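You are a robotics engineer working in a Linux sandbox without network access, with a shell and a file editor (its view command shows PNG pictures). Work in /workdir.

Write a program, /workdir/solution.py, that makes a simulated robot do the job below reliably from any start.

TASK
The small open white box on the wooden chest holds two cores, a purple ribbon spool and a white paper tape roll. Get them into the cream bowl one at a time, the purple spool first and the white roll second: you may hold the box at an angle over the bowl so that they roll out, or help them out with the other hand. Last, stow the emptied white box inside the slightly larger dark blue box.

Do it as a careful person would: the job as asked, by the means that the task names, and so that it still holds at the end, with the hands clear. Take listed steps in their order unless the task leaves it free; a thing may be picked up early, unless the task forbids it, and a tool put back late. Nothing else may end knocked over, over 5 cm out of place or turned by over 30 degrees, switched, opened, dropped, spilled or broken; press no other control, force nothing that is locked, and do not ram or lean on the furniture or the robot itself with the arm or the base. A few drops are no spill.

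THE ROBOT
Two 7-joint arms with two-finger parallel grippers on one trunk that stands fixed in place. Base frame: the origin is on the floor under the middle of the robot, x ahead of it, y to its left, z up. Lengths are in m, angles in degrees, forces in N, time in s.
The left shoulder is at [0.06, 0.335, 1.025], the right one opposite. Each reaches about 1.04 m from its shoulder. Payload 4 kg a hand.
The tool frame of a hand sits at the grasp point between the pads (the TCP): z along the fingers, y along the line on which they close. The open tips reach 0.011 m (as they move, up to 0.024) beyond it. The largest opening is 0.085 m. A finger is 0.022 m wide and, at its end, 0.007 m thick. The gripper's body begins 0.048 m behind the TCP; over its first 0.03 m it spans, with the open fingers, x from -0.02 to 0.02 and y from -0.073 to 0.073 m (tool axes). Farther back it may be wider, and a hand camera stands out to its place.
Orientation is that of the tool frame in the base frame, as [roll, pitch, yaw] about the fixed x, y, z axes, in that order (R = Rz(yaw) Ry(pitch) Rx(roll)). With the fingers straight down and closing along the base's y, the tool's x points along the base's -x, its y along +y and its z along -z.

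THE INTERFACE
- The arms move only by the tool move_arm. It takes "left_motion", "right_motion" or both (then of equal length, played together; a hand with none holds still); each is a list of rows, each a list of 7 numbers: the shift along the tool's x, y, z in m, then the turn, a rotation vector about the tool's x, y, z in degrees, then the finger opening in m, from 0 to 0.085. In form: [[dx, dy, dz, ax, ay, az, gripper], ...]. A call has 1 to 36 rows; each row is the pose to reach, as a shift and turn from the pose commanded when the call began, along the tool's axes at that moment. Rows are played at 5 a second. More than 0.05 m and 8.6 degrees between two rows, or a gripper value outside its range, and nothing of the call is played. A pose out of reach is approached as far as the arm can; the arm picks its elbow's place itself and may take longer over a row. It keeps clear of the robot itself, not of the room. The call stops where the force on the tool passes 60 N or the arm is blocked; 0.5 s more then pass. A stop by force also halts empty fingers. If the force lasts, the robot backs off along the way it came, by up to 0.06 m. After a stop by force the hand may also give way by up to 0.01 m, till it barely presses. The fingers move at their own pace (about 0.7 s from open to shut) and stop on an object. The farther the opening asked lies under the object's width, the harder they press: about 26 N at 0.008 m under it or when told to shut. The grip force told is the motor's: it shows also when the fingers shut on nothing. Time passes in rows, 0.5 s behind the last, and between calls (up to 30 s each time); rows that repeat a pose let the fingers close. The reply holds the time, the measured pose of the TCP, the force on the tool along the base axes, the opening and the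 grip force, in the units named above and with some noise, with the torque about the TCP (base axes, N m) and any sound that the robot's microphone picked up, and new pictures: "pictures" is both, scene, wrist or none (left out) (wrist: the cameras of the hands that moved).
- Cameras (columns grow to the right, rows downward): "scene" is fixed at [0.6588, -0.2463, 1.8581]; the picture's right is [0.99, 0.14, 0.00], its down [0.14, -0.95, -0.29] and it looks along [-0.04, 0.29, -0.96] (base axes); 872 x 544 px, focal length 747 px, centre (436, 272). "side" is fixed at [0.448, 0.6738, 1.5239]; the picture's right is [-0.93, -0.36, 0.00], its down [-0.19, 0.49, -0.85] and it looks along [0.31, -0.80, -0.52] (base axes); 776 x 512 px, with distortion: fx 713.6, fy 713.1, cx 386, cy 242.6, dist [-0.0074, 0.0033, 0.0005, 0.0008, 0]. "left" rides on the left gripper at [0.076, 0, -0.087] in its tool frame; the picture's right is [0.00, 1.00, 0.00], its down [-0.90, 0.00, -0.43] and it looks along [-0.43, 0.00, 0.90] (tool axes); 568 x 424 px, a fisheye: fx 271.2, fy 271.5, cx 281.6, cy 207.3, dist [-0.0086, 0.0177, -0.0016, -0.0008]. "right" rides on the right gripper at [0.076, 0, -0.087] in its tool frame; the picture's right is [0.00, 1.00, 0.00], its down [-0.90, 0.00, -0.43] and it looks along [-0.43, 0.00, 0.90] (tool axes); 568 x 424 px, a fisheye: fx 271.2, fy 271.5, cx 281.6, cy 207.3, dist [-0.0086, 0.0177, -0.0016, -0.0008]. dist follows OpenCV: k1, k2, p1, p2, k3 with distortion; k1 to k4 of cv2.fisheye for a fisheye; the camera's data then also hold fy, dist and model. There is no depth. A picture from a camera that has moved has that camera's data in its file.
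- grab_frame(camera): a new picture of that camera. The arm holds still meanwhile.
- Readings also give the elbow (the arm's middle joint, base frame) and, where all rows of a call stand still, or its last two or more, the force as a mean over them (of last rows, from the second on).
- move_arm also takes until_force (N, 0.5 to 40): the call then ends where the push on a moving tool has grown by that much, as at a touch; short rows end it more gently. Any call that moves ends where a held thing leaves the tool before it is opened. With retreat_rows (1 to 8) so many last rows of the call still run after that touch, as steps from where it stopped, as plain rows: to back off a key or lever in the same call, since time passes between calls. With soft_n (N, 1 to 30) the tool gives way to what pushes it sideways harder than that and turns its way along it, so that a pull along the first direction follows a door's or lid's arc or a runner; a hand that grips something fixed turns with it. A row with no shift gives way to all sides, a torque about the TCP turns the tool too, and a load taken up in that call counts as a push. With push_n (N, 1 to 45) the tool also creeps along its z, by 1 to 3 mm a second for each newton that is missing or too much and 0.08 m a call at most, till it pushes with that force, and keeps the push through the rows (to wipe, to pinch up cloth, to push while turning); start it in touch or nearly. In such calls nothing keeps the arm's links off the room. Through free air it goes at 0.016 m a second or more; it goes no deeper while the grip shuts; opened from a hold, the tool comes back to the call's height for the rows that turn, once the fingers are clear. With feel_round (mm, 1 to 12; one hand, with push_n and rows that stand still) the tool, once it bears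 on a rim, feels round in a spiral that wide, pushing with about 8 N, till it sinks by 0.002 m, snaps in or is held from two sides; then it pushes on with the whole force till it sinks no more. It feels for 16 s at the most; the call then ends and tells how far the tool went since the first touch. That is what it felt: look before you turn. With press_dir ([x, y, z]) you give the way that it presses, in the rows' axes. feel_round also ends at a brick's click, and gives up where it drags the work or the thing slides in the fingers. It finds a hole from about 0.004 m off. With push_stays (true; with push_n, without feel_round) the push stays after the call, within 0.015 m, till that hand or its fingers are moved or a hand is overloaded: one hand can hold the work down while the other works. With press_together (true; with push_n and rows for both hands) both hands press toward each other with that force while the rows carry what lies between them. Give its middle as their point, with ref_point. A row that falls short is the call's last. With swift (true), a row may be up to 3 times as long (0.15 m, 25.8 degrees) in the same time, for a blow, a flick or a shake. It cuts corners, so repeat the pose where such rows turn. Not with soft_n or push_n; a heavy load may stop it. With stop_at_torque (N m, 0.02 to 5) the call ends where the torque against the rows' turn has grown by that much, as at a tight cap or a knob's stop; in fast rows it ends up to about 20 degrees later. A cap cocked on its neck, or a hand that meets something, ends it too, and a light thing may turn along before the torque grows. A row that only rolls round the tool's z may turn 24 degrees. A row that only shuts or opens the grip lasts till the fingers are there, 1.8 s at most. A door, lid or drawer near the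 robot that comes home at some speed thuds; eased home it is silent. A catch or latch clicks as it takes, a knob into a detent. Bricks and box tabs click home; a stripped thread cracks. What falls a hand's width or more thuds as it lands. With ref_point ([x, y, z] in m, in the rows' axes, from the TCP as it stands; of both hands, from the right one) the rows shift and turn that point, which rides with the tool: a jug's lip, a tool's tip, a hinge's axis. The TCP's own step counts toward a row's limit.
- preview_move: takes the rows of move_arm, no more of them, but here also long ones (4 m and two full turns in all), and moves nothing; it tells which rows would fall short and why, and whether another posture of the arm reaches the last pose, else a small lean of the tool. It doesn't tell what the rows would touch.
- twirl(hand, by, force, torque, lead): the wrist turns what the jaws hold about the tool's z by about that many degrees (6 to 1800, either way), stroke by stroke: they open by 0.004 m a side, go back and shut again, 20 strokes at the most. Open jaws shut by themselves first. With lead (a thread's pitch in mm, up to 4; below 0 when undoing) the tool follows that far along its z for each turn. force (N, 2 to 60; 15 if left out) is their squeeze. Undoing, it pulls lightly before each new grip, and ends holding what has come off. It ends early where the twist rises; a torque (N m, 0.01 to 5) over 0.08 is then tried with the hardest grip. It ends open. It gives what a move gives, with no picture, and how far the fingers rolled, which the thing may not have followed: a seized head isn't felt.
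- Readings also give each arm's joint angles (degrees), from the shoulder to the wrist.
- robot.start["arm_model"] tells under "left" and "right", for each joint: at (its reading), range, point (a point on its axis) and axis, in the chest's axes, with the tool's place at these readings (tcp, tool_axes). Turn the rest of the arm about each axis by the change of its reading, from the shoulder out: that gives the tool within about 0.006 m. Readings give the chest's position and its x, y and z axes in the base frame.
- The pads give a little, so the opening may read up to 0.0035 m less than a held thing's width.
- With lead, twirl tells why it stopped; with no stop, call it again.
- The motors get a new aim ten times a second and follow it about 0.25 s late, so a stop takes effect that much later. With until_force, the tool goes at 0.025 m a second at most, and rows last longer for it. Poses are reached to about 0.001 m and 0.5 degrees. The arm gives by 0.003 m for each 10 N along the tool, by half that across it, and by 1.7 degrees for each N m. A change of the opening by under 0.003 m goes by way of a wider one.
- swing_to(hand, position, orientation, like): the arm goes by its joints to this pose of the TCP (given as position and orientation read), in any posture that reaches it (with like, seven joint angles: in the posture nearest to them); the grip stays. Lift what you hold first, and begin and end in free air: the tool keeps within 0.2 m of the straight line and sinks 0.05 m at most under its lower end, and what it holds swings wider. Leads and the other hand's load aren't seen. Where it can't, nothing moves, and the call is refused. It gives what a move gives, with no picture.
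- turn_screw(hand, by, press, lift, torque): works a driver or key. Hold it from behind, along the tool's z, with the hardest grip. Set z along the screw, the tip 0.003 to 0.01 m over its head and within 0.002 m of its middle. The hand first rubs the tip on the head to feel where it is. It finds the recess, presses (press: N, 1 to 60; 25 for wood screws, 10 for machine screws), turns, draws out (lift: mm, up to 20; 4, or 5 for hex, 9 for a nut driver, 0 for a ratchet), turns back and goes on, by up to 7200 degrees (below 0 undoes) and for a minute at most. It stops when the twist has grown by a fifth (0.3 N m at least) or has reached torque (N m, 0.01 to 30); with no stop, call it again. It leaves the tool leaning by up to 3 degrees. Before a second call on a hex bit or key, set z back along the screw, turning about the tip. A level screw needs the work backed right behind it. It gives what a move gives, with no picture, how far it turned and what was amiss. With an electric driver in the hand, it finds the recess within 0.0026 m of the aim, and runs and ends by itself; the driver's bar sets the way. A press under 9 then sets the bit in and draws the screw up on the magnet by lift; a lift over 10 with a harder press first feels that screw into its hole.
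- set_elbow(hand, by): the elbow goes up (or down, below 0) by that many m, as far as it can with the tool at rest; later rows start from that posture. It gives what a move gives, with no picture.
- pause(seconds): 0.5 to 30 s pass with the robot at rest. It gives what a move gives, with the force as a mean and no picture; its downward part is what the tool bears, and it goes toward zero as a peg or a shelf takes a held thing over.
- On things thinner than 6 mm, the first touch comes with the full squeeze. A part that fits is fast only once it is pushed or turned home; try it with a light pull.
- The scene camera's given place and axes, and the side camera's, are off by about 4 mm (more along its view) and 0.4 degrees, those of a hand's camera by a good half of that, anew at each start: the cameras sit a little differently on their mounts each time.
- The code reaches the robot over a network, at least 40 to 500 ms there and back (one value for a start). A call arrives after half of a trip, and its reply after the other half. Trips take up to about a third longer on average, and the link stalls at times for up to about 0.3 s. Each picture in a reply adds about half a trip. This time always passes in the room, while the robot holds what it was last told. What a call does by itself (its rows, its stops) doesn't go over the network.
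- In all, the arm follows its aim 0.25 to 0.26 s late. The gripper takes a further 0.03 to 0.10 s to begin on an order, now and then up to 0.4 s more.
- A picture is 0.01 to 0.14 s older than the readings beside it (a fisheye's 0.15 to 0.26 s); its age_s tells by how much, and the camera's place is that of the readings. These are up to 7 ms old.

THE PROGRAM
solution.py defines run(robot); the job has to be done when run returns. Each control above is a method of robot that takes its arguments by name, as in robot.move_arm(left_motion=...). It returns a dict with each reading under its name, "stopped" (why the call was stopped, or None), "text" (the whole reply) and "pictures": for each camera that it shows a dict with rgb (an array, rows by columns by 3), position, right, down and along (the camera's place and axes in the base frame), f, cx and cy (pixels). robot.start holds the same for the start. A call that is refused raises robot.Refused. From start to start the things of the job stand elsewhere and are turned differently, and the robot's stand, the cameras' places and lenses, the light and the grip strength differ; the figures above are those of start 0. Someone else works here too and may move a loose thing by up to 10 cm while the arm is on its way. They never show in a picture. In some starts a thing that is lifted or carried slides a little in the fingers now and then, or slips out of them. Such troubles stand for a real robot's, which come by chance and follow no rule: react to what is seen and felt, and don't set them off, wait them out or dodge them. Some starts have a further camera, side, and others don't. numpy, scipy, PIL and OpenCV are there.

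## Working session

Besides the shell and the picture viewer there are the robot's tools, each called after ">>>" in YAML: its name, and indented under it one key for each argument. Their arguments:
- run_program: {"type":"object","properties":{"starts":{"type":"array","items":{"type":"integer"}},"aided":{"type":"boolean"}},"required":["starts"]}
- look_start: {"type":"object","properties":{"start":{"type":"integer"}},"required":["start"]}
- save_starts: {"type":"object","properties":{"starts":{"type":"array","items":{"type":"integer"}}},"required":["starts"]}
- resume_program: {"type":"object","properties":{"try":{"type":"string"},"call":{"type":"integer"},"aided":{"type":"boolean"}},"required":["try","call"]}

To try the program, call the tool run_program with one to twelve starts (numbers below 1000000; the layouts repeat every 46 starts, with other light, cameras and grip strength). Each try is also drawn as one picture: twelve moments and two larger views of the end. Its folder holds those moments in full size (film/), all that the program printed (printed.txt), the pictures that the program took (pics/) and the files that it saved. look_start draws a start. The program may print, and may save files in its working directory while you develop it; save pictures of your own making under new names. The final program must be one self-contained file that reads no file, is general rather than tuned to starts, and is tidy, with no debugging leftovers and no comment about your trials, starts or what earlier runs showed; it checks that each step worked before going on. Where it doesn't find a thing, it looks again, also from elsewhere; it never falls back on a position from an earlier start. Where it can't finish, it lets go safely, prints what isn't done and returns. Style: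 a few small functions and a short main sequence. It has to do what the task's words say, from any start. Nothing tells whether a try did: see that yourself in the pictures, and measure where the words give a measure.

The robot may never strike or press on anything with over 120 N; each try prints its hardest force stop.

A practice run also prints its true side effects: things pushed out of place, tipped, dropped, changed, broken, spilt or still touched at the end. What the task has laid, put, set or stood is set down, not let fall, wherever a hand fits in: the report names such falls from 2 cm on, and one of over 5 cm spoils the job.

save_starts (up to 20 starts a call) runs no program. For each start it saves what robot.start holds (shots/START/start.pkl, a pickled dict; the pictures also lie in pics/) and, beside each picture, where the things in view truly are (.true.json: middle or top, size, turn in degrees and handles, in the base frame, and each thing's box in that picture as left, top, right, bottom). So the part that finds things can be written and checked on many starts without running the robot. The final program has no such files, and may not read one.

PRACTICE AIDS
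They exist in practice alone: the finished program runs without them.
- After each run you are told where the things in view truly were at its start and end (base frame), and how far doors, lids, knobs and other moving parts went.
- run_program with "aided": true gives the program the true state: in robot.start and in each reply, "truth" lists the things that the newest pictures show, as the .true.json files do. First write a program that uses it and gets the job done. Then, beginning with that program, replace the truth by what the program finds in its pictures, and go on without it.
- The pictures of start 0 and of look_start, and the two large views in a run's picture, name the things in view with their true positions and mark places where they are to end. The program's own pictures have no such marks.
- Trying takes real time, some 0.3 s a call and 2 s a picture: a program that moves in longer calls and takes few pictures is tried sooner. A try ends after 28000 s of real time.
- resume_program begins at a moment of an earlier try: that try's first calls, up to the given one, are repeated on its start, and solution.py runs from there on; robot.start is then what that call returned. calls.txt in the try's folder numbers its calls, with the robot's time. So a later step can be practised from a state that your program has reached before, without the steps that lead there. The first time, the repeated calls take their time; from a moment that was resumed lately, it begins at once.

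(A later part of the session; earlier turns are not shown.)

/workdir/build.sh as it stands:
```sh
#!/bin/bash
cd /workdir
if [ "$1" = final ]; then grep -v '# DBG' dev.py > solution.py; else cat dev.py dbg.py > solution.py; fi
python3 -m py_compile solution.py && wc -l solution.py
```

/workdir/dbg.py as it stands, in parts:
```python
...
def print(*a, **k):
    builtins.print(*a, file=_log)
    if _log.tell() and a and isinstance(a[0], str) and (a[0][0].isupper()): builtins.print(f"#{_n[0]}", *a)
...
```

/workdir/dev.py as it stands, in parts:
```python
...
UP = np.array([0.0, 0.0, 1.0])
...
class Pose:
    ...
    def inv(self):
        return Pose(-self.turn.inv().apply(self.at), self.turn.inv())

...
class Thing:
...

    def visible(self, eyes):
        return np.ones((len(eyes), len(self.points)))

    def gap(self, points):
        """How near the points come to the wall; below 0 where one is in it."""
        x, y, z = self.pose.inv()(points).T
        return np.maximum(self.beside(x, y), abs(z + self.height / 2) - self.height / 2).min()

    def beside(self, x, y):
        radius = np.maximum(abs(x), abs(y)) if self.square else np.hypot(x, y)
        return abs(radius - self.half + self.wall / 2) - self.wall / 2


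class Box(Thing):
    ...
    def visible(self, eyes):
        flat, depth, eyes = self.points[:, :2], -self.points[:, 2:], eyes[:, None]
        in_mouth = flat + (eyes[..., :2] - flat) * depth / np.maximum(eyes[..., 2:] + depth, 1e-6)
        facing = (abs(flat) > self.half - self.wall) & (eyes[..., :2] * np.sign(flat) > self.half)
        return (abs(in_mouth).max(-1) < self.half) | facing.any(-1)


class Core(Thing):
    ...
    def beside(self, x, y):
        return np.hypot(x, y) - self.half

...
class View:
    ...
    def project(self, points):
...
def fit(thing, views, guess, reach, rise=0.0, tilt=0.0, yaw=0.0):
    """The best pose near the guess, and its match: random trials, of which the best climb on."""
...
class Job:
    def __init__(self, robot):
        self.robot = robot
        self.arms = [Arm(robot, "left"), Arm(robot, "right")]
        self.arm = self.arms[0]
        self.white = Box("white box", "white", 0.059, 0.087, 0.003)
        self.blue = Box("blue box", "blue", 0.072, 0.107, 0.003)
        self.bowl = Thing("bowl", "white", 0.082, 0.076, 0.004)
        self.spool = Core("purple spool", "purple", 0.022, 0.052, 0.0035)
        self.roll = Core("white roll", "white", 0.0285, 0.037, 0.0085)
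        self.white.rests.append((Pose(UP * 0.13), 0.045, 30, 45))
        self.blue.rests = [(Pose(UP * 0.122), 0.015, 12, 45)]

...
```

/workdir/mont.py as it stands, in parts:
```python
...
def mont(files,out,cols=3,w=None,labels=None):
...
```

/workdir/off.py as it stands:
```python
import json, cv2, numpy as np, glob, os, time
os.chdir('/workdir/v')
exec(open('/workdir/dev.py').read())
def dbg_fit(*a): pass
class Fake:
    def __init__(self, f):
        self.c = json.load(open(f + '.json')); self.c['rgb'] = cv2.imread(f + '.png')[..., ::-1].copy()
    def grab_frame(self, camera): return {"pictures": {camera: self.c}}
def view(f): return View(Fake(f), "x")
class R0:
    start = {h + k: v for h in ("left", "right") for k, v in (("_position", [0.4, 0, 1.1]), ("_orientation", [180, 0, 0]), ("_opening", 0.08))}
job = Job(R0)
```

>>> run_program:
  starts: [0,1,22,12]
  aided: true

```text
start 0: the program ran to its end; ended at 190 s after 78 calls; force stops 0; side effects: none; picture: runs/012_start0/film.png
truly, at the start (base frame, m): purple ribbon spool middle [0.667, 0.127, 0.88], turned 180.0 degrees; scrap bowl middle [0.599, -0.077, 0.888], turned -5.0 degrees; white tape roll middle [0.618, 0.078, 0.872], turned 180.0 degrees; small white gift box middle [0.64, 0.1, 0.894], turned 180.0 degrees; small blue gift box middle [0.839, -0.076, 0.911], turned 49.0 degrees; heat press power key middle [0.618, 0.3, 0.88], slid to -0.0 (shut 0.0, open 0.002)
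truly, at the end (base frame, m): purple ribbon spool middle [0.622, -0.098, 0.88], turned 112.0 degrees; scrap bowl middle [0.599, -0.077, 0.888], turned -5.0 degrees; white tape roll middle [0.574, -0.075, 0.872], turned -177.0 degrees; small white gift box middle [0.841, -0.077, 0.913], turned -128.0 degrees; small blue gift box middle [0.841, -0.073, 0.911], turned 48.0 degrees; heat press power key middle [0.618, 0.3, 0.88], slid to -0.0 (shut 0.0, open 0.002); red wrapping cloth middle [0.704, -0.353, 0.863], its own corners [[0.544, -0.186, 0.862], [0.54, -0.49, 0.866], [0.846, -0.507, 0.864], [0.851, -0.202, 0.863]], 100% lying open; felted pressing board middle [0.703, -0.35, 0.856], turned -90.0 degrees
truly, parts that move: heat press power key slides from 0 (shut) to 2 (open) mm: -0 at the start, -0 to -0 on the way, -0 at the end; top paper chest drawer slides from 0 (shut) to 453 (open) mm: 0 at the start, 0 to 0 on the way, 0 at the end; heat press lid turns from 0 (shut) to 55 (open) degrees: 54.9 at the start, 54.9 to 54.9 on the way, 54.9 at the end; second paper chest drawer slides from 0 (shut) to 453 (open) mm: 0 at the start, 0 to 0 on the way, 0 at the end; iron heat dial turns from 0 (shut) to 270 (open) degrees: 0 at the start, 0 to 0 on the way, 0 at the end
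#78 Done.

start 1: the program ran to its end; ended at 192 s after 77 calls; force stops 0; side effects: none; picture: runs/012_start1/film.png
truly, at the start (base frame, m): purple ribbon spool middle [0.667, 0.127, 0.88], turned 180.0 degrees; scrap bowl middle [0.64, -0.09, 0.888], turned 180.0 degrees; white tape roll middle [0.618, 0.078, 0.872], turned 180.0 degrees; small white gift box middle [0.64, 0.1, 0.894], turned 180.0 degrees; small blue gift box middle [0.848, 0.041, 0.907], turned 156.0 degrees; heat press power key middle [0.618, 0.3, 0.88], slid to -0.0 (shut 0.0, open 0.002)
truly, at the end (base frame, m): purple ribbon spool middle [0.651, -0.107, 0.88], turned 155.0 degrees; scrap bowl middle [0.63, -0.089, 0.888], turned 178.0 degrees; white tape roll middle [0.605, -0.085, 0.872], turned -166.0 degrees; small white gift box middle [0.846, 0.048, 0.907], turned 158.0 degrees; small blue gift box middle [0.847, 0.04, 0.905], turned 158.0 degrees; heat press power key middle [0.618, 0.3, 0.88], slid to -0.0 (shut 0.0, open 0.002); red wrapping cloth middle [0.705, -0.352, 0.863], its own corners [[0.544, -0.185, 0.862], [0.54, -0.49, 0.866], [0.846, -0.507, 0.864], [0.852, -0.202, 0.863]], 100% lying open; felted pressing board middle [0.703, -0.35, 0.856], turned -90.0 degrees
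truly, parts that move: heat press power key slides from 0 (shut) to 2 (open) mm: -0 at the start, -0 to -0 on the way, -0 at the end; top paper chest drawer slides from 0 (shut) to 453 (open) mm: 0 at the start, 0 to 0 on the way, 0 at the end; heat press lid turns from 0 (shut) to 55 (open) degrees: 54.9 at the start, 54.9 to 54.9 on the way, 54.9 at the end; second paper chest drawer slides from 0 (shut) to 453 (open) mm: 0 at the start, 0 to 0 on the way, 0 at the end
#77 Done.

start 22: the program ran to its end; ended at 228 s after 86 calls; force stops 0; side effects: none; picture: runs/012_start22/film.png
truly, at the start (base frame, m): purple ribbon spool middle [0.717, 0.127, 0.88], turned 180.0 degrees; scrap bowl middle [0.69, -0.09, 0.888], turned 180.0 degrees; white tape roll middle [0.668, 0.078, 0.872], turned 180.0 degrees; small white gift box middle [0.69, 0.1, 0.894], turned 180.0 degrees; small blue gift box middle [0.994, 0.022, 0.907], turned -5.0 degrees; heat press power key middle [0.668, 0.3, 0.88], slid to -0.0 (shut 0.0, open 0.002)
truly, at the end (base frame, m): purple ribbon spool middle [0.71, -0.112, 0.88], turned 120.0 degrees; scrap bowl middle [0.69, -0.09, 0.888], turned -180.0 degrees; white tape roll middle [0.669, -0.076, 0.872], turned 119.0 degrees; small white gift box middle [0.991, 0.022, 0.911], turned 176.0 degrees; small blue gift box middle [0.992, 0.024, 0.909], turned -4.0 degrees; heat press power key middle [0.668, 0.3, 0.88], slid to -0.0 (shut 0.0, open 0.002)
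truly, parts that move: heat press power key slides from 0 (shut) to 2 (open) mm: -0 at the start, -0 to -0 on the way, -0 at the end; top paper chest drawer slides from 0 (shut) to 453 (open) mm: 0 at the start, 0 to 0 on the way, 0 at the end; heat press lid turns from 0 (shut) to 55 (open) degrees: 54.9 at the start, 54.9 to 54.9 on the way, 54.9 at the end; second paper chest drawer slides from 0 (shut) to 453 (open) mm: 0 at the start, 0 to 0 on the way, 0 at the end
#18 Trouble: the fingers met something on their way to the purple spool
#86 Done.

start 12: the program ran to its end; ended at 183 s after 78 calls; force stops 0; side effects: none; picture: runs/012_start12/film.png
truly, at the start (base frame, m): purple ribbon spool middle [0.667, 0.077, 0.88], turned 180.0 degrees; scrap bowl middle [0.64, -0.14, 0.888], turned 180.0 degrees; white tape roll middle [0.618, 0.028, 0.872], turned 180.0 degrees; small white gift box middle [0.64, 0.05, 0.894], turned 180.0 degrees; small blue gift box middle [0.909, -0.078, 0.926], turned 94.0 degrees; heat press power key middle [0.618, 0.25, 0.88], slid to -0.0 (shut 0.0, open 0.002)
truly, at the end (base frame, m): purple ribbon spool middle [0.658, -0.16, 0.88], turned -113.0 degrees; scrap bowl middle [0.64, -0.14, 0.888], turned 180.0 degrees; white tape roll middle [0.622, -0.123, 0.872], turned 154.0 degrees; small white gift box middle [0.908, -0.081, 0.924], turned 179.0 degrees; small blue gift box middle [0.913, -0.077, 0.925], turned 95.0 degrees; heat press power key middle [0.618, 0.25, 0.88], slid to -0.0 (shut 0.0, open 0.002); red wrapping cloth middle [0.705, -0.402, 0.863], its own corners [[0.544, -0.235, 0.862], [0.54, -0.54, 0.866], [0.846, -0.557, 0.864], [0.852, -0.252, 0.863]], 100%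 lying open; felted pressing board middle [0.703, -0.4, 0.856], turned -90.0 degrees
truly, parts that move: heat press power key slides from 0 (shut) to 2 (open) mm: -0 at the start, -0 to -0 on the way, -0 at the end; top paper chest drawer slides from 0 (shut) to 453 (open) mm: 0 at the start, 0 to 0 on the way, 0 at the end; heat press lid turns from 0 (shut) to 55 (open) degrees: 54.9 at the start, 54.9 to 54.9 on the way, 54.9 at the end; second paper chest drawer slides from 0 (shut) to 453 (open) mm: 0 at the start, 0 to 0 on the way, 0 at the end; iron heat dial turns from 0 (shut) to 270 (open) degrees: 0 at the start, 0 to 0 on the way, 0 at the end
#78 Done.
```

```bash
cd /workdir; grep -v '^    truth#[0-9] ' runs/012_start22/log.txt | cut -c1-165 | sed -n 1,150p
```

```text
  fit#3 survey/recognise white box v0.76 [0.687 0.106 0.894] tilt 0.0 yaw -0 err [-3  6 -1] tilt* 0 yawerr -0.0
  fit#3 survey/recognise bowl v0.81 [ 0.685 -0.085  0.888] tilt 0.0 yaw 0 err [-5  5  0] tilt* 0
  fit#3 survey/recognise blue box v0.77 [0.988 0.026 0.918] tilt 2.4 yaw -5 err [-6  4 11] tilt* 3 yawerr -0.1
mv#4 t25.8 l [ 0.682 -0.049  1.03 ] e[ 1  2 -1] 0.5 F[-1.1, 0.2, 0.3] o0.085 g0.1 j4:40 
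mv#6 t28.1 l [ 0.652 -0.096  1.031] e[1 0 0] 0.4 F[0.4, -0.3, -0.1] o0.085 g0.1 j4:40 
  fit#7 find/recognise bowl v0.72 [ 0.691 -0.091  0.888] tilt 0.0 yaw 0 err [ 1 -1  0] tilt* 0
mv#8 t32.1 l [0.675 0.139 1.031] e[0 1 0] 0.4 F[-0.4, -0.5, 1.0] o0.085 g0.0 j4:66 
mv#10 t34.5 l [0.658 0.091 1.031] e[1 1 0] 0.3 F[-0.4, -0.1, 0.0] o0.085 g0.0 j4:67 
  fit#11 find/recognise white box v0.64 [0.692 0.098 0.894] tilt 0.0 yaw -0 err [ 2 -2 -1] tilt* 0 yawerr -0.3
mv#12 t38.2 l [0.683 0.138 1.03 ] e[ 1  2 -1] 0.3 F[0.6, 0.3, -0.1] o0.085 g0.0 j4:65 
mv#14 t40.7 l [0.66  0.077 1.031] e[1 2 0] 0.3 F[0.2, 0.0, -0.1] o0.085 g0.1 j4:65 
  fit#15 find/recognise purple spool v0.57 [0.72  0.126 0.88 ] tilt 0.0 yaw 0 err [ 3 -1  0] tilt* 0
  fit#15 find/recognise purple spool v0.53 [0.728 0.127 0.868] tilt 102.5 yaw -20 err [ 11   0 -12] tilt* 0
  fit#15 find/recognise purple spool v0.71 [0.723 0.133 0.872] tilt 19.8 yaw -2 err [ 6  6 -8] tilt* 0
  fit#15 notice/recognise white box v0.65 [0.692 0.099 0.894] tilt 0.0 yaw -0 err [ 2 -1 -1] tilt* 0 yawerr -0.4
  fit#15 notice/recognise white roll v0.71 [0.67  0.078 0.872] tilt 0.0 yaw 0 err [2 0 1] tilt* 0
grip left -0.0011 0.026 0.0071 20 16
mv#16 t53.4 l [0.717 0.111 0.984] e[ 0  1 -1] 0.3 F[0.0, 0.0, -0.4] o0.0193 g0.1 j4:26 
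  fit#17 pick/confirm purple spool v0.45 [0.719 0.134 0.872] tilt 19.8 yaw -2 err [ 2  7 -8] tilt* 0
  fit#17 pick/confirm purple spool v0.45 [0.719 0.134 0.872] tilt 19.8 yaw -2 err [ 2  7 -8] tilt* 0
mv#18 t58.9 l [0.715 0.111 0.933] e[ 2  2 45] 0.2 F[0.7, 0.4, 0.8] o0.0193 g0.1 j4:37 4 stopped in row 3 (left hand): the force on the tool changed by as much as was
Trouble: the fingers met something on their way to the purple spool
mv#19 t60.6 l [0.715 0.111 0.933] e[0 0 0] 0.0 F[0.0, -0.4, 0.8] o0.028 g0.1 j4:37 
mv#20 t62.9 l [0.716 0.11  1.014] e[ 0 -1 -1] 0.3 F[0.2, -0.1, -0.4] o0.028 g0.1 j4:26 
mv#21 t65.2 l [0.703 0.163 1.031] e[0 0 0] 0.3 F[-0.2, -0.7, 0.2] o0.0848 g0.1 j4:61 
mv#23 t67.4 l [0.684 0.106 1.03 ] e[ 0  0 -1] 0.3 F[-0.7, -0.2, 0.8] o0.0848 g0.1 j4:62 
  fit#24 find/recognise purple spool v0.61 [0.717 0.127 0.88 ] tilt 0.0 yaw 0 err [0 0 0] tilt* 0
  fit#24 find/recognise purple spool v0.60 [0.722 0.123 0.862] tilt 95.1 yaw -68 err [  5  -4 -18] tilt* 0
  fit#24 find/recognise purple spool v0.73 [0.717 0.127 0.871] tilt 2.5 yaw 0 err [ 0  0 -9] tilt* 0
  fit#24 notice/recognise white box v0.65 [0.692 0.099 0.894] tilt 0.0 yaw -1 err [ 2 -1 -1] tilt* 0 yawerr -0.6
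  fit#24 notice/recognise white roll v0.69 [0.669 0.078 0.872] tilt 0.0 yaw 0 err [1 0 1] tilt* 0
grip left 0.0015 0.018 0.0071 16 39
mv#25 t78.9 l [0.72  0.107 0.984] e[ 0 -1  0] 0.3 F[0.7, 0.5, -0.3] o0.0195 g0.0 j4:42 
  fit#26 pick/confirm purple spool v0.72 [0.716 0.128 0.871] tilt 2.5 yaw 0 err [-1  1 -9] tilt* 0
  fit#26 pick/confirm purple spool v0.72 [0.716 0.128 0.871] tilt 2.5 yaw 0 err [-1  1 -9] tilt* 0
mv#27 t85.5 l [0.72  0.108 0.901] e[ 0 -1  0] 0.3 F[-0.6, 0.4, -0.8] o0.0195 g0.1 j4:53 4
mv#28 t87.3 l [0.719 0.108 0.901] e[ 0 -1  0] 0.3 F[0.6, 0.3, 1.0] o0.009 g23.2 j4:53 
    truth#29 purple ribbon spool [0.717, 0.127, 0.994] 179.0 5
mv#29 t89.4 l [0.719 0.109 1.015] e[0 1 0] 0.3 F[-0.3, -0.9, -0.1] o0.009 g22.4 j4:37 
    truth#30 purple ribbon spool [0.712, -0.108, 0.995] 124.0 11
mv#30 t92.9 l [ 0.697 -0.119  1.015] e[ 0 -1  0] 0.2 F[0.4, 0.0, -1.2] o0.009 g22.8 j4:27 
  fit#31 move_core/recognise bowl v0.68 [ 0.691 -0.091  0.888] tilt 0.0 yaw 0 err [ 1 -1  0] tilt* 0
    truth#32 purple ribbon spool [0.711, -0.108, 0.963] 124.0 8
mv#32 t95.7 l [ 0.696 -0.12   0.983] e[ 0 -1  0] 0.2 F[-0.1, 0.2, 0.6] o0.009 g23.0 j4:23 
    truth#33 purple ribbon spool [0.711, -0.107, 0.893] 124.0 8
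mv#33 t99.6 l [ 0.696 -0.119  0.913] e[0 0 0] 0.2 F[-0.2, -0.4, 0.1] o0.009 g22.8 j4:36 2.5
    truth#34 purple ribbon spool [0.713, -0.113, 0.882] 125.0 6
mv#34 t101.4 l [ 0.696 -0.119  0.914] e[0 0 0] 0.2 F[0.8, -0.1, -0.2] o0.015 g0.0 j4:36 
mv#35 t103.9 l [ 0.686 -0.113  1.015] e[ 0 -1  0] 0.3 F[0.7, 0.4, -0.4] o0.015 g0.1 j4:26 
mv#36 t105.8 l [ 0.708 -0.066  1.03 ] e[ 0 -1  0] 0.4 F[-0.5, 0.7, -0.4] o0.0852 g0.0 j4:31 
mv#38 t108.1 l [ 0.676 -0.113  1.029] e[ 1  0 -1] 0.4 F[0.2, 0.2, 0.0] o0.0852 g0.0 j4:31 
  fit#39 find/recognise purple spool v0.43 [ 0.71  -0.111  0.88 ] tilt 0.0 yaw 0 err [0 1 0] tilt* 0
  fit#39 find/recognise purple spool v0.41 [ 0.718 -0.129  0.877] tilt 78.1 yaw -41 err [  8 -17  -3] tilt* 0
  fit#39 find/recognise purple spool v0.55 [ 0.706 -0.117  0.874] tilt 16.0 yaw -1 err [-4 -5 -6] tilt* 0
  fit#39 notice/recognise bowl v0.70 [ 0.691 -0.091  0.888] tilt 0.0 yaw 0 err [ 1 -1  0] tilt* 0
mv#40 t117.2 l [0.661 0.116 1.031] e[0 0 0] 0.3 F[0.0, 0.9, -0.2] o0.0852 g0.0 j4:68 
mv#42 t119.7 l [0.636 0.056 1.03 ] e[ 0 -1  0] 0.3 F[0.8, 0.6, -0.7] o0.0852 g0.0 j4:68 
  fit#43 find/recognise white roll v0.76 [0.669 0.077 0.872] tilt 0.0 yaw 0 err [ 1 -1  1] tilt* 0
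  fit#43 notice/recognise white box v0.64 [0.692 0.101 0.894] tilt 0.0 yaw 0 err [ 2  1 -1] tilt* 0 yawerr 0.0
grip left 0.001 0.022 0.0118 0 21
mv#44 t126.4 l [0.669 0.1   0.984] e[-1  0 -1] 0.3 F[-0.1, -0.3, -0.4] o0.0245 g0.0 j4:33 
  fit#45 pick/confirm white roll v0.67 [0.669 0.078 0.872] tilt 0.0 yaw 0 err [1 0 1] tilt* 0
  fit#45 pick/confirm white roll v0.67 [0.669 0.078 0.872] tilt 0.0 yaw 0 err [1 0 1] tilt* 0
mv#46 t133.2 l [0.668 0.101 0.892] e[-1  0  0] 0.2 F[-0.3, 0.6, 0.7] o0.0245 g0.0 j4:47 4
mv#47 t135.1 l [0.668 0.101 0.892] e[-1  0  0] 0.2 F[0.0, 0.8, 0.2] o0.0111 g22.8 j4:47 
    truth#48 white tape roll [0.669, 0.077, 0.995] -180.0 0
mv#48 t137.4 l [0.669 0.1   1.015] e[0 0 0] 0.2 F[0.2, -0.4, -0.2] o0.0111 g22.9 j4:25 
    truth#49 white tape roll [0.665, -0.074, 0.992] 115.0 20
mv#49 t141.3 l [ 0.68  -0.06   1.014] e[ 1 -1 -1] 0.2 F[-0.3, 0.7, -0.1] o0.0111 g22.8 j4:42 
  fit#50 move_core/recognise bowl v0.72 [ 0.69  -0.091  0.888] tilt 0.0 yaw 0 err [ 0 -1  0] tilt* 0
    truth#51 white tape roll [0.665, -0.074, 0.954] 115.0 20
mv#51 t143.9 l [ 0.679 -0.06   0.976] e[ 1 -1  0] 0.2 F[-0.3, -0.2, -0.4] o0.0111 g22.7 j4:48 
    truth#52 white tape roll [0.665, -0.073, 0.884] 115.0 20
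mv#52 t147.7 l [ 0.679 -0.058  0.906] e[0 0 0] 0.2 F[-0.9, 0.0, -0.1] o0.0111 g23.2 j4:56 2.5
    truth#53 white tape roll [0.669, -0.075, 0.872] 120.0 0
mv#53 t149.4 l [ 0.679 -0.059  0.906] e[0 0 0] 0.2 F[0.4, 0.2, 0.3] o0.0177 g0.1 j4:56 
mv#54 t151.8 l [ 0.669 -0.054  1.014] e[ 0 -2  0] 0.2 F[0.4, -0.2, -0.6] o0.0173 g0.1 j4:46 
mv#55 t154.3 l [ 0.658 -0.033  1.031] e[0 0 0] 0.2 F[-0.7, 0.2, -0.8] o0.0852 g0.0 j4:51 
mv#57 t156.8 l [ 0.625 -0.082  1.031] e[1 0 0] 0.2 F[0.3, 1.6, 0.4] o0.0852 g0.0 j4:51 
  fit#58 find/recognise white roll v0.75 [ 0.669 -0.076  0.872] tilt 0.0 yaw 0 err [0 0 1] tilt* 0
  fit#58 notice/recognise bowl v0.73 [ 0.691 -0.091  0.888] tilt 0.0 yaw 0 err [ 1 -1  0] tilt* 0
  fit#58 notice/recognise purple spool v0.57 [ 0.712 -0.113  0.88 ] tilt 0.0 yaw 0 err [ 2 -1  0] tilt* 0
  fit#58 notice/recognise purple spool v0.50 [ 0.726 -0.122  0.879] tilt 110.3 yaw -58 err [ 16 -10  -1] tilt* 0
  fit#58 notice/recognise purple spool v0.69 [ 0.716 -0.116  0.873] tilt 12.6 yaw 1 err [ 6 -4 -7] tilt* 0
mv#59 t167.5 l [0.682 0.136 1.03 ] e[1 0 0] 0.3 F[-0.6, 0.3, 0.3] o0.0852 g0.0 j4:65 
mv#61 t170.0 l [0.659 0.075 1.031] e[ 0 -1  0] 0.2 F[0.3, -0.6, -0.2] o0.0852 g0.1 j4:65 
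  fit#62 find/recognise white box v0.66 [0.692 0.099 0.894] tilt 0.0 yaw -0 err [ 2 -1 -1] tilt* 0 yawerr -0.2
stow ('left', 1, 61, np.float64(0.020000000000000004), 0.024, array([-0.0139,  0.0037,  0.    ]), 20)
mv#63 t176.0 l [0.924 0.086 1.054] e[ 0  0 -2] 0.3 F[0.3, -0.3, -0.3] o0.0852 g0.0 j4:31 
mv#65 t178.5 l [0.902 0.022 1.055] e[ 0  0 -1] 0.2 F[-1.0, 0.1, 0.1] o0.0852 g0.0 j4:31 
  fit#66 find/recognise blue box v0.62 [0.996 0.021 0.908] tilt 3.4 yaw -5 err [ 2 -1  1] tilt* 3 yawerr -0.3
stow ('left', 1, 61, np.float64(0.015000000000000006), 0.02, array([-0.0106,  0.0039,  0.    ]), 20)
mv#67 t183.7 l [0.687 0.155 0.992] e[ 0 -1 -1] 0.3 F[-0.5, 0.6, -0.7] o0.0238 g0.0 j4:114 
  fit#68 pick/confirm white box v0.57 [0.693 0.099 0.894] tilt 0.0 yaw -0 err [ 3 -1 -1] tilt* 0 yawerr -0.1
  fit#68 pick/confirm white box v0.57 [0.692 0.099 0.894] tilt 0.0 yaw -0 err [ 2 -1 -1] tilt* 0 yawerr -0.1
mv#69 t188.6 l [0.688 0.156 0.937] e[ 1 -1 -1] 0.3 F[-1.5, -0.6, -0.6] o0.0238 g0.0 j4:117 4
mv#70 t190.5 l [0.688 0.156 0.937] e[ 1 -1  0] 0.3 F[0.0, -0.5, -0.1] o0.0029 g17.6 j4:117 
    truth#71 small white gift box [0.689, 0.099, 1.041] 180.0 0
mv#71 t192.7 l [0.687 0.156 1.084] e[ 0  0 -1] 0.3 F[0.2, 0.3, 0.1] o0.0029 g17.7 j4:108 
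    truth#72 small white gift box [0.94, -0.039, 1.043] 175.0 3
mv#72 t196.1 l [0.944 0.021 1.084] e[ 0 -1 -1] 0.3 F[-0.2, 0.8, -0.7] o0.0029 g17.7 j4:31 
  fit#73 stow/measure_load white box v0.51 [ 0.939 -0.038  1.046] tilt 0.4 yaw -2 err [-1  0  3] tilt* 3 yawerr 2.6
  fit#73 stow/confirm blue box v0.47 [0.996 0.021 0.908] tilt 3.4 yaw -4 err [ 2 -1  1] tilt* 3 yawerr 1.0
  fit#73 stow/confirm blue box v0.47 [0.996 0.021 0.908] tilt 3.4 yaw -4 err [ 2 -1  1] tilt* 3 yawerr 1.0
    truth#74 small white gift box [0.996, 0.028, 1.022] 173.0 7
mv#74 t200.3 l [1.    0.09  1.058] e[-1  0 -1] 0.5 F[-0.6, 0.1, 0.0] o0.0029 g17.7 j4:25 
  fit#75 stow/measure_load white box v0.56 [0.995 0.029 1.024] tilt 4.7 yaw -4 err [-1  1  3] tilt* 7 yawerr 3.3
mv#76 t202.8 l [1.    0.09  1.058] e[-1  0 -1] 0.5 F[0.8, 0.4, -1.4] o0.0029 g17.0 j4:26 
    truth#77 small white gift box [0.997, 0.024, 0.961] 173.0 7
mv#77 t206.2 l [1.004 0.086 0.998] e[ 0  0 -2] 0.2 F[0.1, 0.1, 0.5] o0.0029 g17.2 j4:25 3
    truth#78 small white gift box [0.995, 0.019, 0.911] 173.0 3
mv#78 t209.0 l [1.    0.075 0.958] e[ 0  0 -1] 0.3 F[-0.3, 0.5, 0.3] o0.0029 g17.5 j4:26 3
short [-0.003  0.001 -0.001]
mv#80 t211.1 l [1.    0.075 0.957] e[ 0  0 -1] 0.3 F[0.1, 0.6, 0.7] o0.0067 g0.5 j4:26 
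mv#81 t213.3 l [1.002 0.077 1.014] e[ 0  1 -1] 0.3 F[-0.7, -0.1, -0.2] o0.0067 g0.0 j4:25 
    truth#82 small white gift box [0.991, 0.022, 0.911] 176.0 5
mv#82 t215.4 l [0.942 0.061 1.007] e[ 1  0 -1] 0.2 F[-0.1, 0.8, 0.6] o0.0852 g0.0 j4:32 
mv#84 t217.8 l [0.922 0.004 1.007] e[ 1 -1 -1] 0.3 F[0.1, -0.3, -0.3] o0.0852 g0.1 j4:31 
  fit#85 find/recognise white box v0.34 [0.992 0.018 0.894] tilt 0.0 yaw -3 err [  1  -4 -18] tilt* 4 yawerr 1.2
  fit#85 find/recognise white box v0.64 [0.992 0.021 0.915] tilt 3.6 yaw -4 err [ 1 -1  4] tilt* 4 yawerr -0.1
  fit#85 achieve/is_stowed blue box v0.63 [0.994 0.024 0.909] tilt 4.2 yaw -5 err [2 0 0] tilt* 4 yawerr -0.6
within [-0.002 -0.004 -0.005] 0.9 0.63
mv#86 t227.5 l [0.38  0.301 1.15 ] e[0 0 0] 0.3 F[0.6, -0.9, -0.1] o0.0852 g0.0 j4:102 
Done.
```

View /workdir/runs/012_start12/film.png

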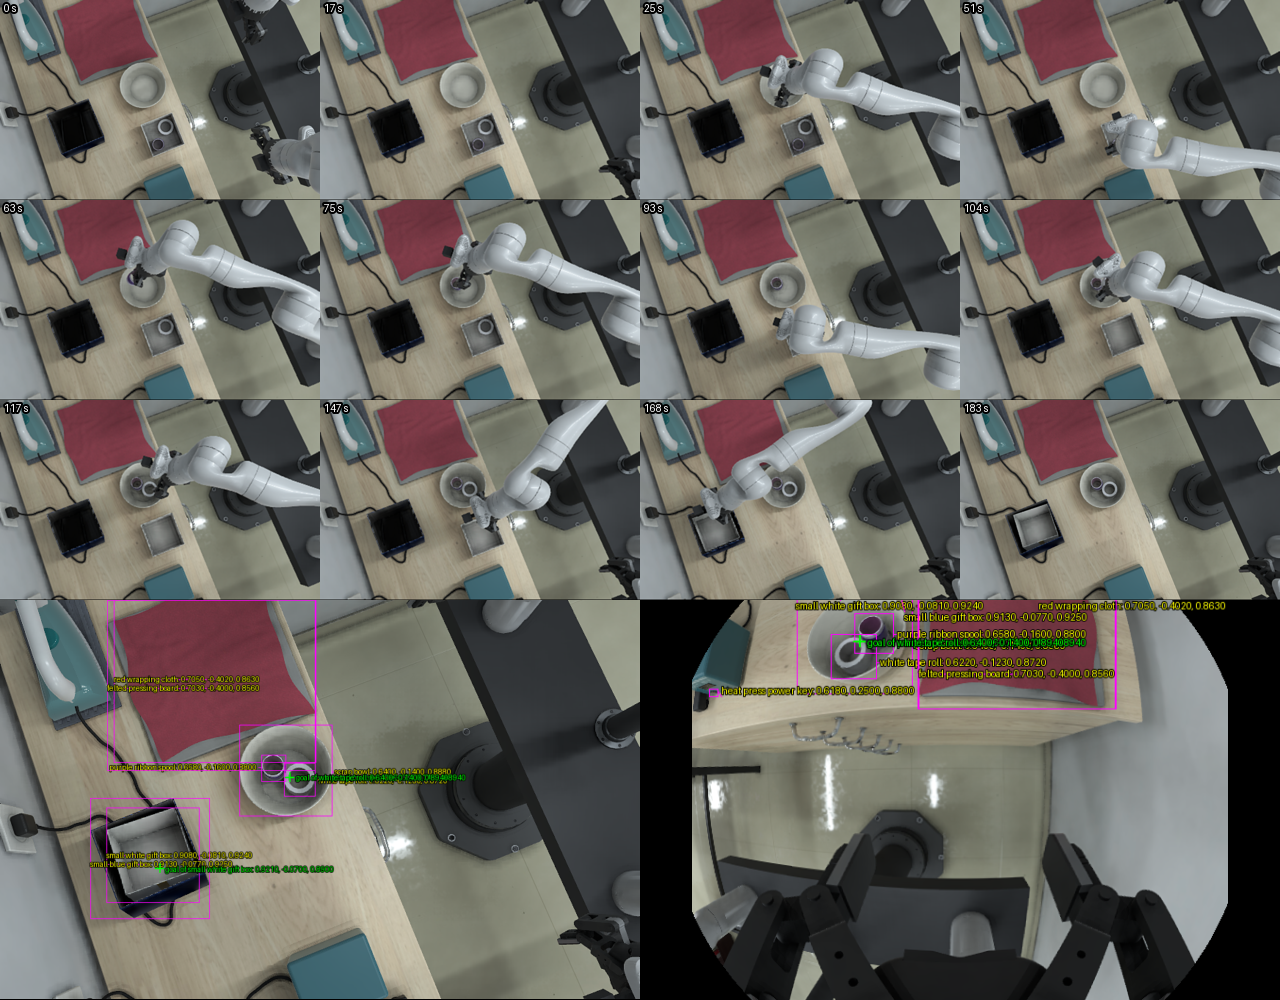

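```bash
cd /workdir && ls runs/012_start22/pics | tr '\n' ' ' | sed 's/\.json//g; s/[0-9]*_[a-z]*\.png//g'; cat > t8.py <<'EOF'
exec(open('/workdir/off.py').read())
import sys; sys.path.insert(0,'/workdir'); from mont import mont
ims=[]
for run, c in (('012_start22',[0.717,0.127,0.88]),('012_start0',[0.667,0.127,0.88])):
    fs = sorted(glob.glob(f'/workdir/runs/{run}/pics/*_left.png'))[1:]
    for f in fs[2:7]:
        v = view(f[:-4]); th=job.spool; pose=Pose(np.array(c)+UP*0.026)
        p = v.project(pose.at[None])[0]; x0,y0=int(p[0])-45,int(p[1])-45
        im = cv2.resize(v.camera['rgb'][y0:y0+90,x0:x0+90,::-1],None,fx=4,fy=4,interpolation=cv2.INTER_CUBIC)
        im = np.clip(255*(im/255.)**0.6,0,255).astype(np.uint8)
        for q in v.project(pose(th.points))[th.visible(pose.inv()(v.eye)[None])[0]>0]:
            cv2.circle(im,tuple(int(x) for x in np.round((q-[x0,y0]+.5)*4-.5)),1,(0,255,0),-1)
        ims.append(im)
mont(ims,'/workdir/v/m.png',5)
EOF
python3 t8.py
```

```text
000_left  000_right  000_scene  000_side  005_scene  008_left  010_left  013_left  015_left  018_left  020_left  023_left  030_left  032_left  035_left  042_left  050_left  052_left  055_left  057_left  060_left  067_left  074_left  076_left  079_left  081_left  083_left  086_left  088_left  094_left  097_left  101_left  106_left  108_left  
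```

View /workdir/v/m.png

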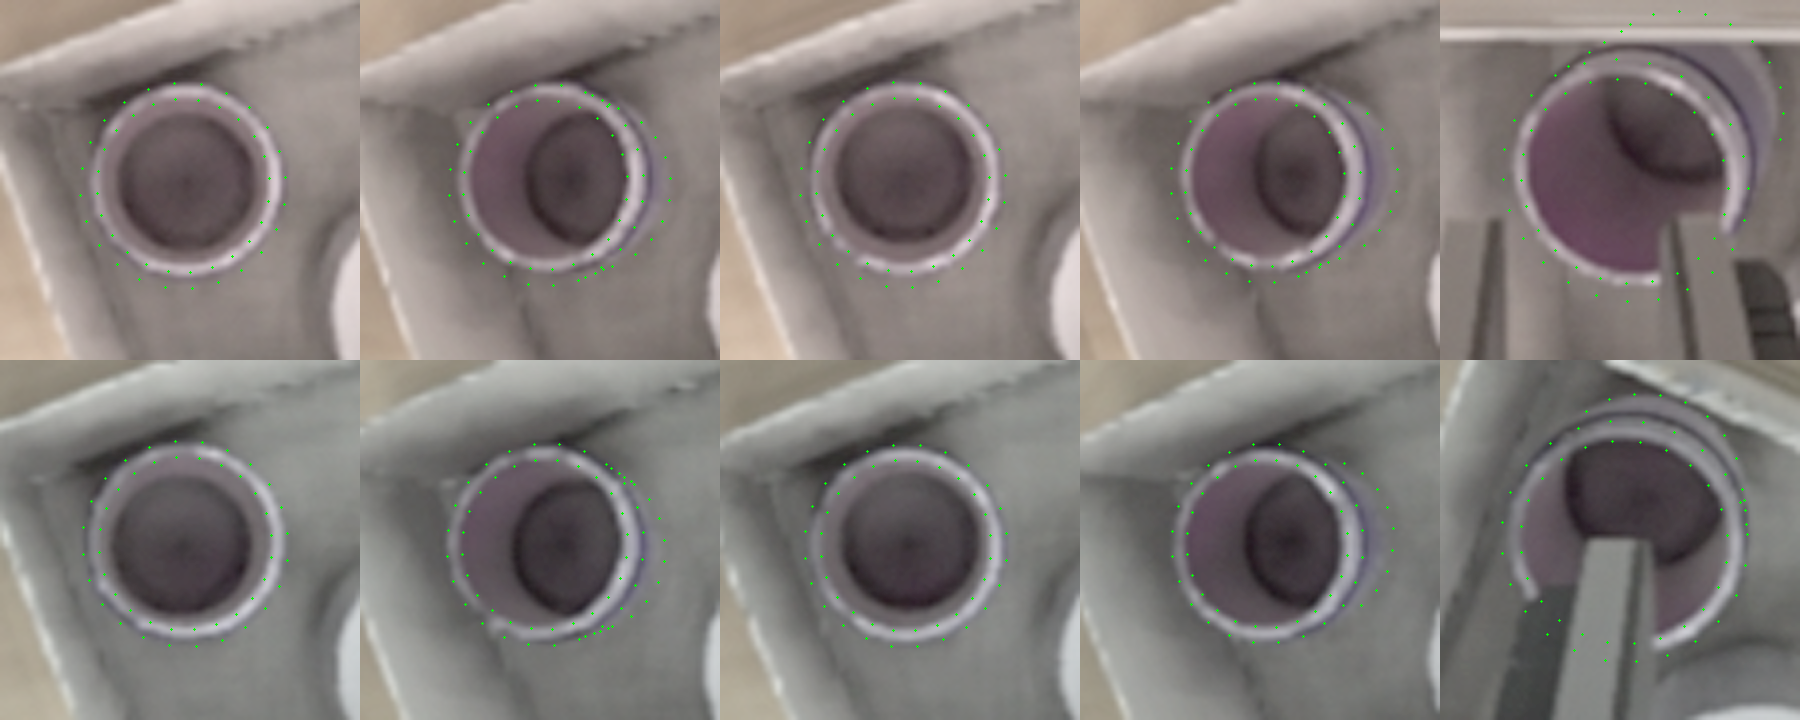

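```bash
cd /workdir && python3 - <<'EOF'
s = open('dev.py').read()
old = s[s.index("    def visible(self, eyes):\n        flat, z = "):s.index("    def beside(self, x, y):\n        return np.hypot")]
new = '''    def visible(self, eyes):
        flat, at_mouth = self.points[:, :2], self.points[:, 2] == 0
        radius = np.linalg.norm(flat, axis=1)
        facing = eyes[:, :2] @ (flat / radius[:, None]).T - self.half
        grazing = abs(facing) < 0.13 * (np.linalg.norm(eyes[:, :2], axis=1, keepdims=True) - self.half)
        before = np.where(at_mouth, eyes[:, 2:], -self.height - eyes[:, 2:])
        at_other_end = flat + (eyes[:, None, :2] - flat) * (self.height / np.maximum(-before, 1e-6))[..., None]
        through_hole = np.linalg.norm(at_other_end, axis=2) < self.half - self.wall
        rings = (before > 0) | np.where(radius > self.half - self.wall / 2, facing > 0, through_hole)
        return np.where(self.along[:, 2] > 0, grazing, rings)

'''
s = s.replace(old, new)
open('dev.py','w').write(s)
EOF
cat > t9.py <<'EOF'
exec(open('/workdir/off.py').read())
sets=[]
for run, c in (('012_start22',[0.717,0.127,0.88]),('012_start0',[0.667,0.127,0.88]),('012_start1',[0.667,0.127,0.88]),('012_start12',[0.667,0.077,0.88])):
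    fs = sorted(glob.glob(f'/workdir/runs/{run}/pics/*_left.png'))[1:]
    sets.append(([view(f[:-4]) for f in fs[4:6]], np.array(c)))
for half, wall in ((.022,.0035),(.0215,.0035),(.021,.0035),(.021,.003),(.0212,.0032),(.0205,.003),(.021,.0025)):
    th = Core("purple spool","purple",half,0.052,wall); out=[]
    for vs,c in sets:
        g=Pose(c+UP*.026)
        p,v=fit(th,vs,g,0.005); p2,v2=fit(th,vs,g,0.005,0.01,15)
        out.append(f"{v:.2f}/{v2:.2f} dz{1000*(p2.at[2]-g.at[2]):.0f} t{p2.tilt:.0f}")
    print(half,wall,out)
for half, wall in ((.0285,.0085),(.028,.008),(.0285,.009),(.028,.0085),(.0275,.008),(.028,.0075)):
    th = Core("white roll","white",half,0.037,wall); out=[]
    for vs,c in sets:
        g=Pose(c+[-.049,-.049,0.011])
        p,v=fit(th,vs,g,0.005); p2,v2=fit(th,vs,g,0.005,0.01,15)
        out.append(f"{v:.2f}/{v2:.2f} dz{1000*(p2.at[2]-g.at[2]):.0f} t{p2.tilt:.0f}")
    print(half,wall,out)
EOF
python3 t9.py
```

```text
0.022 0.0035 ['0.62/0.67 dz-8 t1', '0.65/0.65 dz-6 t3', '0.59/0.66 dz-14 t6', '0.52/0.62 dz-11 t3']
0.0215 0.0035 ['0.65/0.70 dz-5 t1', '0.71/0.71 dz-0 t1', '0.64/0.69 dz-6 t5', '0.59/0.64 dz-6 t4']
0.021 0.0035 ['0.69/0.71 dz-2 t2', '0.70/0.72 dz2 t1', '0.69/0.73 dz-4 t5', '0.61/0.65 dz-3 t5']
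0.021 0.003 ['0.70/0.73 dz-3 t1', '0.73/0.73 dz1 t1', '0.68/0.71 dz-4 t5', '0.61/0.65 dz-4 t6']
0.0212 0.0032 ['0.68/0.72 dz-4 t1', '0.72/0.73 dz1 t1', '0.67/0.70 dz-5 t6', '0.60/0.65 dz-5 t6']
0.0205 0.003 ['0.70/0.72 dz-1 t2', '0.69/0.73 dz4 t1', '0.70/0.73 dz-2 t5', '0.60/0.64 dz-2 t6']
0.021 0.0025 ['0.68/0.72 dz-4 t1', '0.72/0.72 dz0 t1', '0.66/0.67 dz-5 t7', '0.59/0.64 dz-6 t6']
0.0285 0.0085 ['0.70/0.74 dz-4 t0', '0.71/0.73 dz2 t0', '0.65/0.69 dz-3 t1', '0.71/0.73 dz-2 t1']
0.028 0.008 ['0.69/0.72 dz-2 t1', '0.68/0.71 dz4 t1', '0.65/0.67 dz-2 t1', '0.68/0.70 dz-2 t1']
0.0285 0.009 ['0.74/0.76 dz-3 t1', '0.72/0.75 dz2 t1', '0.70/0.72 dz-3 t0', '0.74/0.75 dz-1 t1']
0.028 0.0085 ['0.74/0.75 dz-1 t0', '0.69/0.74 dz4 t1', '0.71/0.71 dz-1 t1', '0.71/0.73 dz1 t1']
0.0275 0.008 ['0.70/0.71 dz1 t1', '0.62/0.71 dz6 t1', '0.66/0.67 dz0 t2', '0.66/0.68 dz3 t1']
0.028 0.0075 ['0.61/0.66 dz-3 t1', '0.64/0.66 dz3 t1', '0.58/0.60 dz-3 t2', '0.62/0.65 dz-2 t1']
```

```bash
cd /workdir && sed -i 's/"purple", 0.022, 0.052, 0.0035)/"purple", 0.021, 0.052, 0.003)/; s/"white", 0.0285, 0.037, 0.0085)/"white", 0.0283, 0.037, 0.0088)/' dev.py && ./build.sh && grep -v 'fit#.*\(find\|notice\|survey\)' runs/012_start1/log.txt | grep -v 'o0.08[45]' | cut -c1-150
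```

```text
769 solution.py
    truth#1 purple ribbon spool [0.667, 0.127, 0.88] 180.0 0
    truth#1 scrap bowl [0.64, -0.09, 0.888] 180.0 0
    truth#1 white tape roll [0.618, 0.078, 0.872] 180.0 0
    truth#1 small white gift box [0.64, 0.1, 0.894] 180.0 0
    truth#1 small blue gift box [0.848, 0.041, 0.907] 156.0 3
grip left 0.0016 0.022 0.0071 8 21
mv#16 t52.0 l [0.666 0.108 0.985] e[-1  1  0] 0.3 F[0.2, 0.1, 0.5] o0.0197 g0.1 j4:40 
  fit#17 pick/confirm purple spool v0.63 [0.666 0.13  0.87 ] tilt 7.6 yaw -0 err [ -1   3 -10] tilt* 0
  fit#17 pick/confirm purple spool v0.63 [0.666 0.13  0.87 ] tilt 7.6 yaw -0 err [ -1   3 -10] tilt* 0
mv#18 t58.4 l [0.665 0.108 0.894] e[ 1 -1  0] 0.3 F[0.0, 0.2, 0.6] o0.0197 g0.1 j4:52 4
mv#19 t60.2 l [0.665 0.108 0.894] e[ 1 -1 -1] 0.3 F[0.7, 0.0, 0.4] o0.0076 g36.4 j4:52 
    truth#20 purple ribbon spool [0.666, 0.128, 1.001] -180.0 8
mv#20 t62.4 l [0.665 0.109 1.013] e[ 1  0 -2] 0.3 F[-0.7, 0.6, 0.2] o0.0076 g36.9 j4:34 
    truth#21 purple ribbon spool [0.659, -0.106, 1.002] 149.0 17
mv#21 t65.2 l [ 0.645 -0.12   1.014] e[ 0  0 -1] 0.3 F[-0.1, 0.0, -0.3] o0.0068 g36.6 j4:28 
  fit#22 move_core/recognise bowl v0.70 [ 0.641 -0.091  0.888] tilt 0.0 yaw 0 err [ 1 -1  0] tilt* 0
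    truth#23 purple ribbon spool [0.658, -0.107, 0.969] 148.0 14
mv#23 t67.6 l [ 0.644 -0.121  0.98 ] e[ 0  0 -1] 0.2 F[-0.6, 0.0, 0.2] o0.0068 g36.5 j4:25 
    truth#24 purple ribbon spool [0.657, -0.106, 0.898] 148.0 13
mv#24 t71.3 l [ 0.644 -0.121  0.91 ] e[-1  0 -1] 0.4 F[0.1, -0.2, 0.1] o0.0068 g36.5 j4:35 2.5
    truth#25 purple ribbon spool [0.659, -0.108, 0.881] 157.0 3
mv#25 t73.1 l [ 0.644 -0.12   0.91 ] e[-1  0 -1] 0.4 F[0.6, -0.1, 0.3] o0.012 g0.1 j4:35 
mv#26 t75.5 l [ 0.637 -0.12   1.015] e[ 1 -1  0] 0.2 F[0.3, 0.1, 0.0] o0.012 g0.0 j4:23 
grip left 0.001 0.022 0.0118 0 -22
mv#35 t98.9 l [0.634 0.093 0.984] e[-1  0 -1] 0.1 F[0.3, -0.1, -0.1] o0.0235 g0.1 j4:46 
  fit#36 pick/confirm white roll v0.61 [0.619 0.077 0.872] tilt 0.0 yaw 0 err [ 1 -1  1] tilt* 0
  fit#36 pick/confirm white roll v0.61 [0.619 0.077 0.872] tilt 0.0 yaw 0 err [ 1 -1  1] tilt* 0
mv#37 t105.5 l [0.634 0.094 0.89 ] e[-1  1 -2] 0.1 F[0.8, -0.2, 0.6] o0.0235 g0.1 j4:58 4
mv#38 t107.1 l [0.634 0.094 0.89 ] e[-1  1 -2] 0.1 F[-0.6, 0.4, 0.1] o0.0116 g36.9 j4:58 
    truth#39 white tape roll [0.619, 0.078, 0.995] 180.0 0
mv#39 t109.3 l [0.634 0.094 1.013] e[ 0  1 -2] 0.1 F[0.1, 0.3, 0.0] o0.0116 g37.0 j4:40 
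    truth#40 white tape roll [0.6, -0.088, 0.995] -175.0 12
mv#40 t111.7 l [ 0.61  -0.067  1.014] e[-1 -1 -1] 0.2 F[0.4, 0.1, 0.0] o0.0116 g36.5 j4:45 
  fit#41 move_core/recognise bowl v0.66 [ 0.64  -0.091  0.888] tilt 0.0 yaw 0 err [ 0 -1  0] tilt* 0
    truth#42 white tape roll [0.601, -0.086, 0.947] -175.0 12
mv#42 t114.0 l [ 0.611 -0.066  0.966] e[ 0  1 -2] 0.1 F[-0.3, -0.7, -0.6] o0.0116 g36.7 j4:52 
    truth#43 purple ribbon spool [0.649, -0.107, 0.88] 156.0 0
    truth#43 scrap bowl [0.63, -0.089, 0.888] 178.0 0
    truth#43 white tape roll [0.601, -0.087, 0.878] -175.0 12
mv#43 t117.8 l [ 0.611 -0.066  0.897] e[ 0  0 -1] 0.1 F[1.0, -0.2, -0.4] o0.0116 g36.9 j4:60 2.5
    truth#44 white tape roll [0.605, -0.085, 0.872] -167.0 0
mv#44 t119.4 l [ 0.611 -0.066  0.897] e[ 0  0 -1] 0.0 F[-0.4, 0.4, -0.3] o0.0184 g0.0 j4:60 
mv#45 t121.8 l [ 0.606 -0.064  1.015] e[ 1 -2  0] 0.1 F[0.6, -0.4, -0.4] o0.0184 g0.1 j4:46 
stow ('left', -1, 31, np.float64(3.469446951953614e-18), 0.032, array([0.0132, 0.0105, 0.    ]), 22)
stow ('left', -1, 31, np.float64(3.469446951953614e-18), 0.032, array([0.0151, 0.0105, 0.    ]), 22)
mv#58 t151.2 l [0.629 0.041 0.985] e[-1  0 -1] 0.3 F[-0.3, 0.6, 0.6] o0.0238 g0.0 j4:85 
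  fit#59 pick/confirm white box v0.62 [0.642 0.1   0.894] tilt 0.0 yaw 0 err [ 2  0 -1] tilt* 0 yawerr 0.2
  fit#59 pick/confirm white box v0.62 [0.642 0.1   0.894] tilt 0.0 yaw 0 err [ 2  0 -1] tilt* 0 yawerr 0.2
mv#60 t155.9 l [0.629 0.042 0.929] e[-1  0 -1] 0.1 F[-0.3, 0.4, -0.3] o0.0235 g0.0 j4:89 4
mv#61 t157.7 l [0.63  0.042 0.929] e[-1  0 -1] 0.1 F[0.7, 0.1, -0.5] o0.0028 g31.7 j4:89 
    truth#62 small white gift box [0.641, 0.1, 1.036] -180.0 0
mv#62 t159.9 l [0.63  0.043 1.072] e[ 0  0 -1] 0.1 F[-1.5, 0.6, -0.7] o0.0028 g30.9 j4:74 
    truth#63 small white gift box [0.828, 0.128, 1.037] 156.0 4
mv#63 t162.5 l [0.793 0.081 1.072] e[ 1  0 -1] 0.3 F[-0.2, -0.2, -1.1] o0.0028 g31.3 j4:49 
  fit#64 stow/measure_load white box v0.59 [0.827 0.126 1.039] tilt 4.5 yaw -24 err [-1 -2  2] tilt* 4 yawerr -0.4
  fit#64 stow/confirm blue box v0.47 [0.853 0.041 0.901] tilt 3.6 yaw -25 err [ 5  0 -6] tilt* 3 yawerr -0.7
  fit#64 stow/confirm blue box v0.47 [0.853 0.041 0.901] tilt 3.6 yaw -25 err [ 5  0 -6] tilt* 3 yawerr -0.8
    truth#65 small white gift box [0.847, 0.046, 1.013] 156.0 4
mv#65 t166.2 l [ 0.811 -0.002  1.046] e[-1  0 -3] 0.1 F[-0.1, -0.2, -1.0] o0.0028 g31.4 j4:34 
  fit#66 stow/measure_load white box v0.58 [0.846 0.044 1.015] tilt 3.7 yaw -24 err [-1 -3  2] tilt* 4 yawerr -0.5
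mv#67 t168.5 l [ 0.811 -0.002  1.047] e[ 0  0 -2] 0.3 F[-0.1, -0.4, -0.7] o0.0028 g31.3 j4:34 
    truth#68 small white gift box [0.849, 0.046, 0.954] 156.0 4
mv#68 t171.9 l [ 0.814 -0.003  0.987] e[-1  2 -2] 0.3 F[-0.8, -0.8, 0.2] o0.0028 g31.1 j4:43 3
    truth#69 small white gift box [0.853, 0.045, 0.909] 156.0 8
mv#69 t174.7 l [0.819 0.002 0.95 ] e[-2 -1  3] 0.9 F[-1.2, 0.3, 0.2] o0.0028 g31.7 j4:46 3 stopped in row 4 (left hand): the force on the tool changed
short [-0.002 -0.     0.004]
    truth#71 small white gift box [0.847, 0.049, 0.908] 158.0 8
    truth#71 small blue gift box [0.847, 0.04, 0.906] 158.0 2
mv#71 t176.6 l [0.819 0.002 0.949] e[ 0  0 -1] 0.1 F[-0.1, -0.4, 0.1] o0.0062 g0.5 j4:47 
mv#72 t178.8 l [0.817 0.003 1.015] e[0 0 0] 0.1 F[-0.4, -0.2, 0.5] o0.0062 g0.2 j4:39 
  fit#76 achieve/is_stowed blue box v0.60 [0.847 0.042 0.899] tilt 1.4 yaw -22 err [ 0  2 -6] tilt* 1 yawerr -0.2
within [-0.006  0.005  0.002] 5.9 0.6
Done.
```

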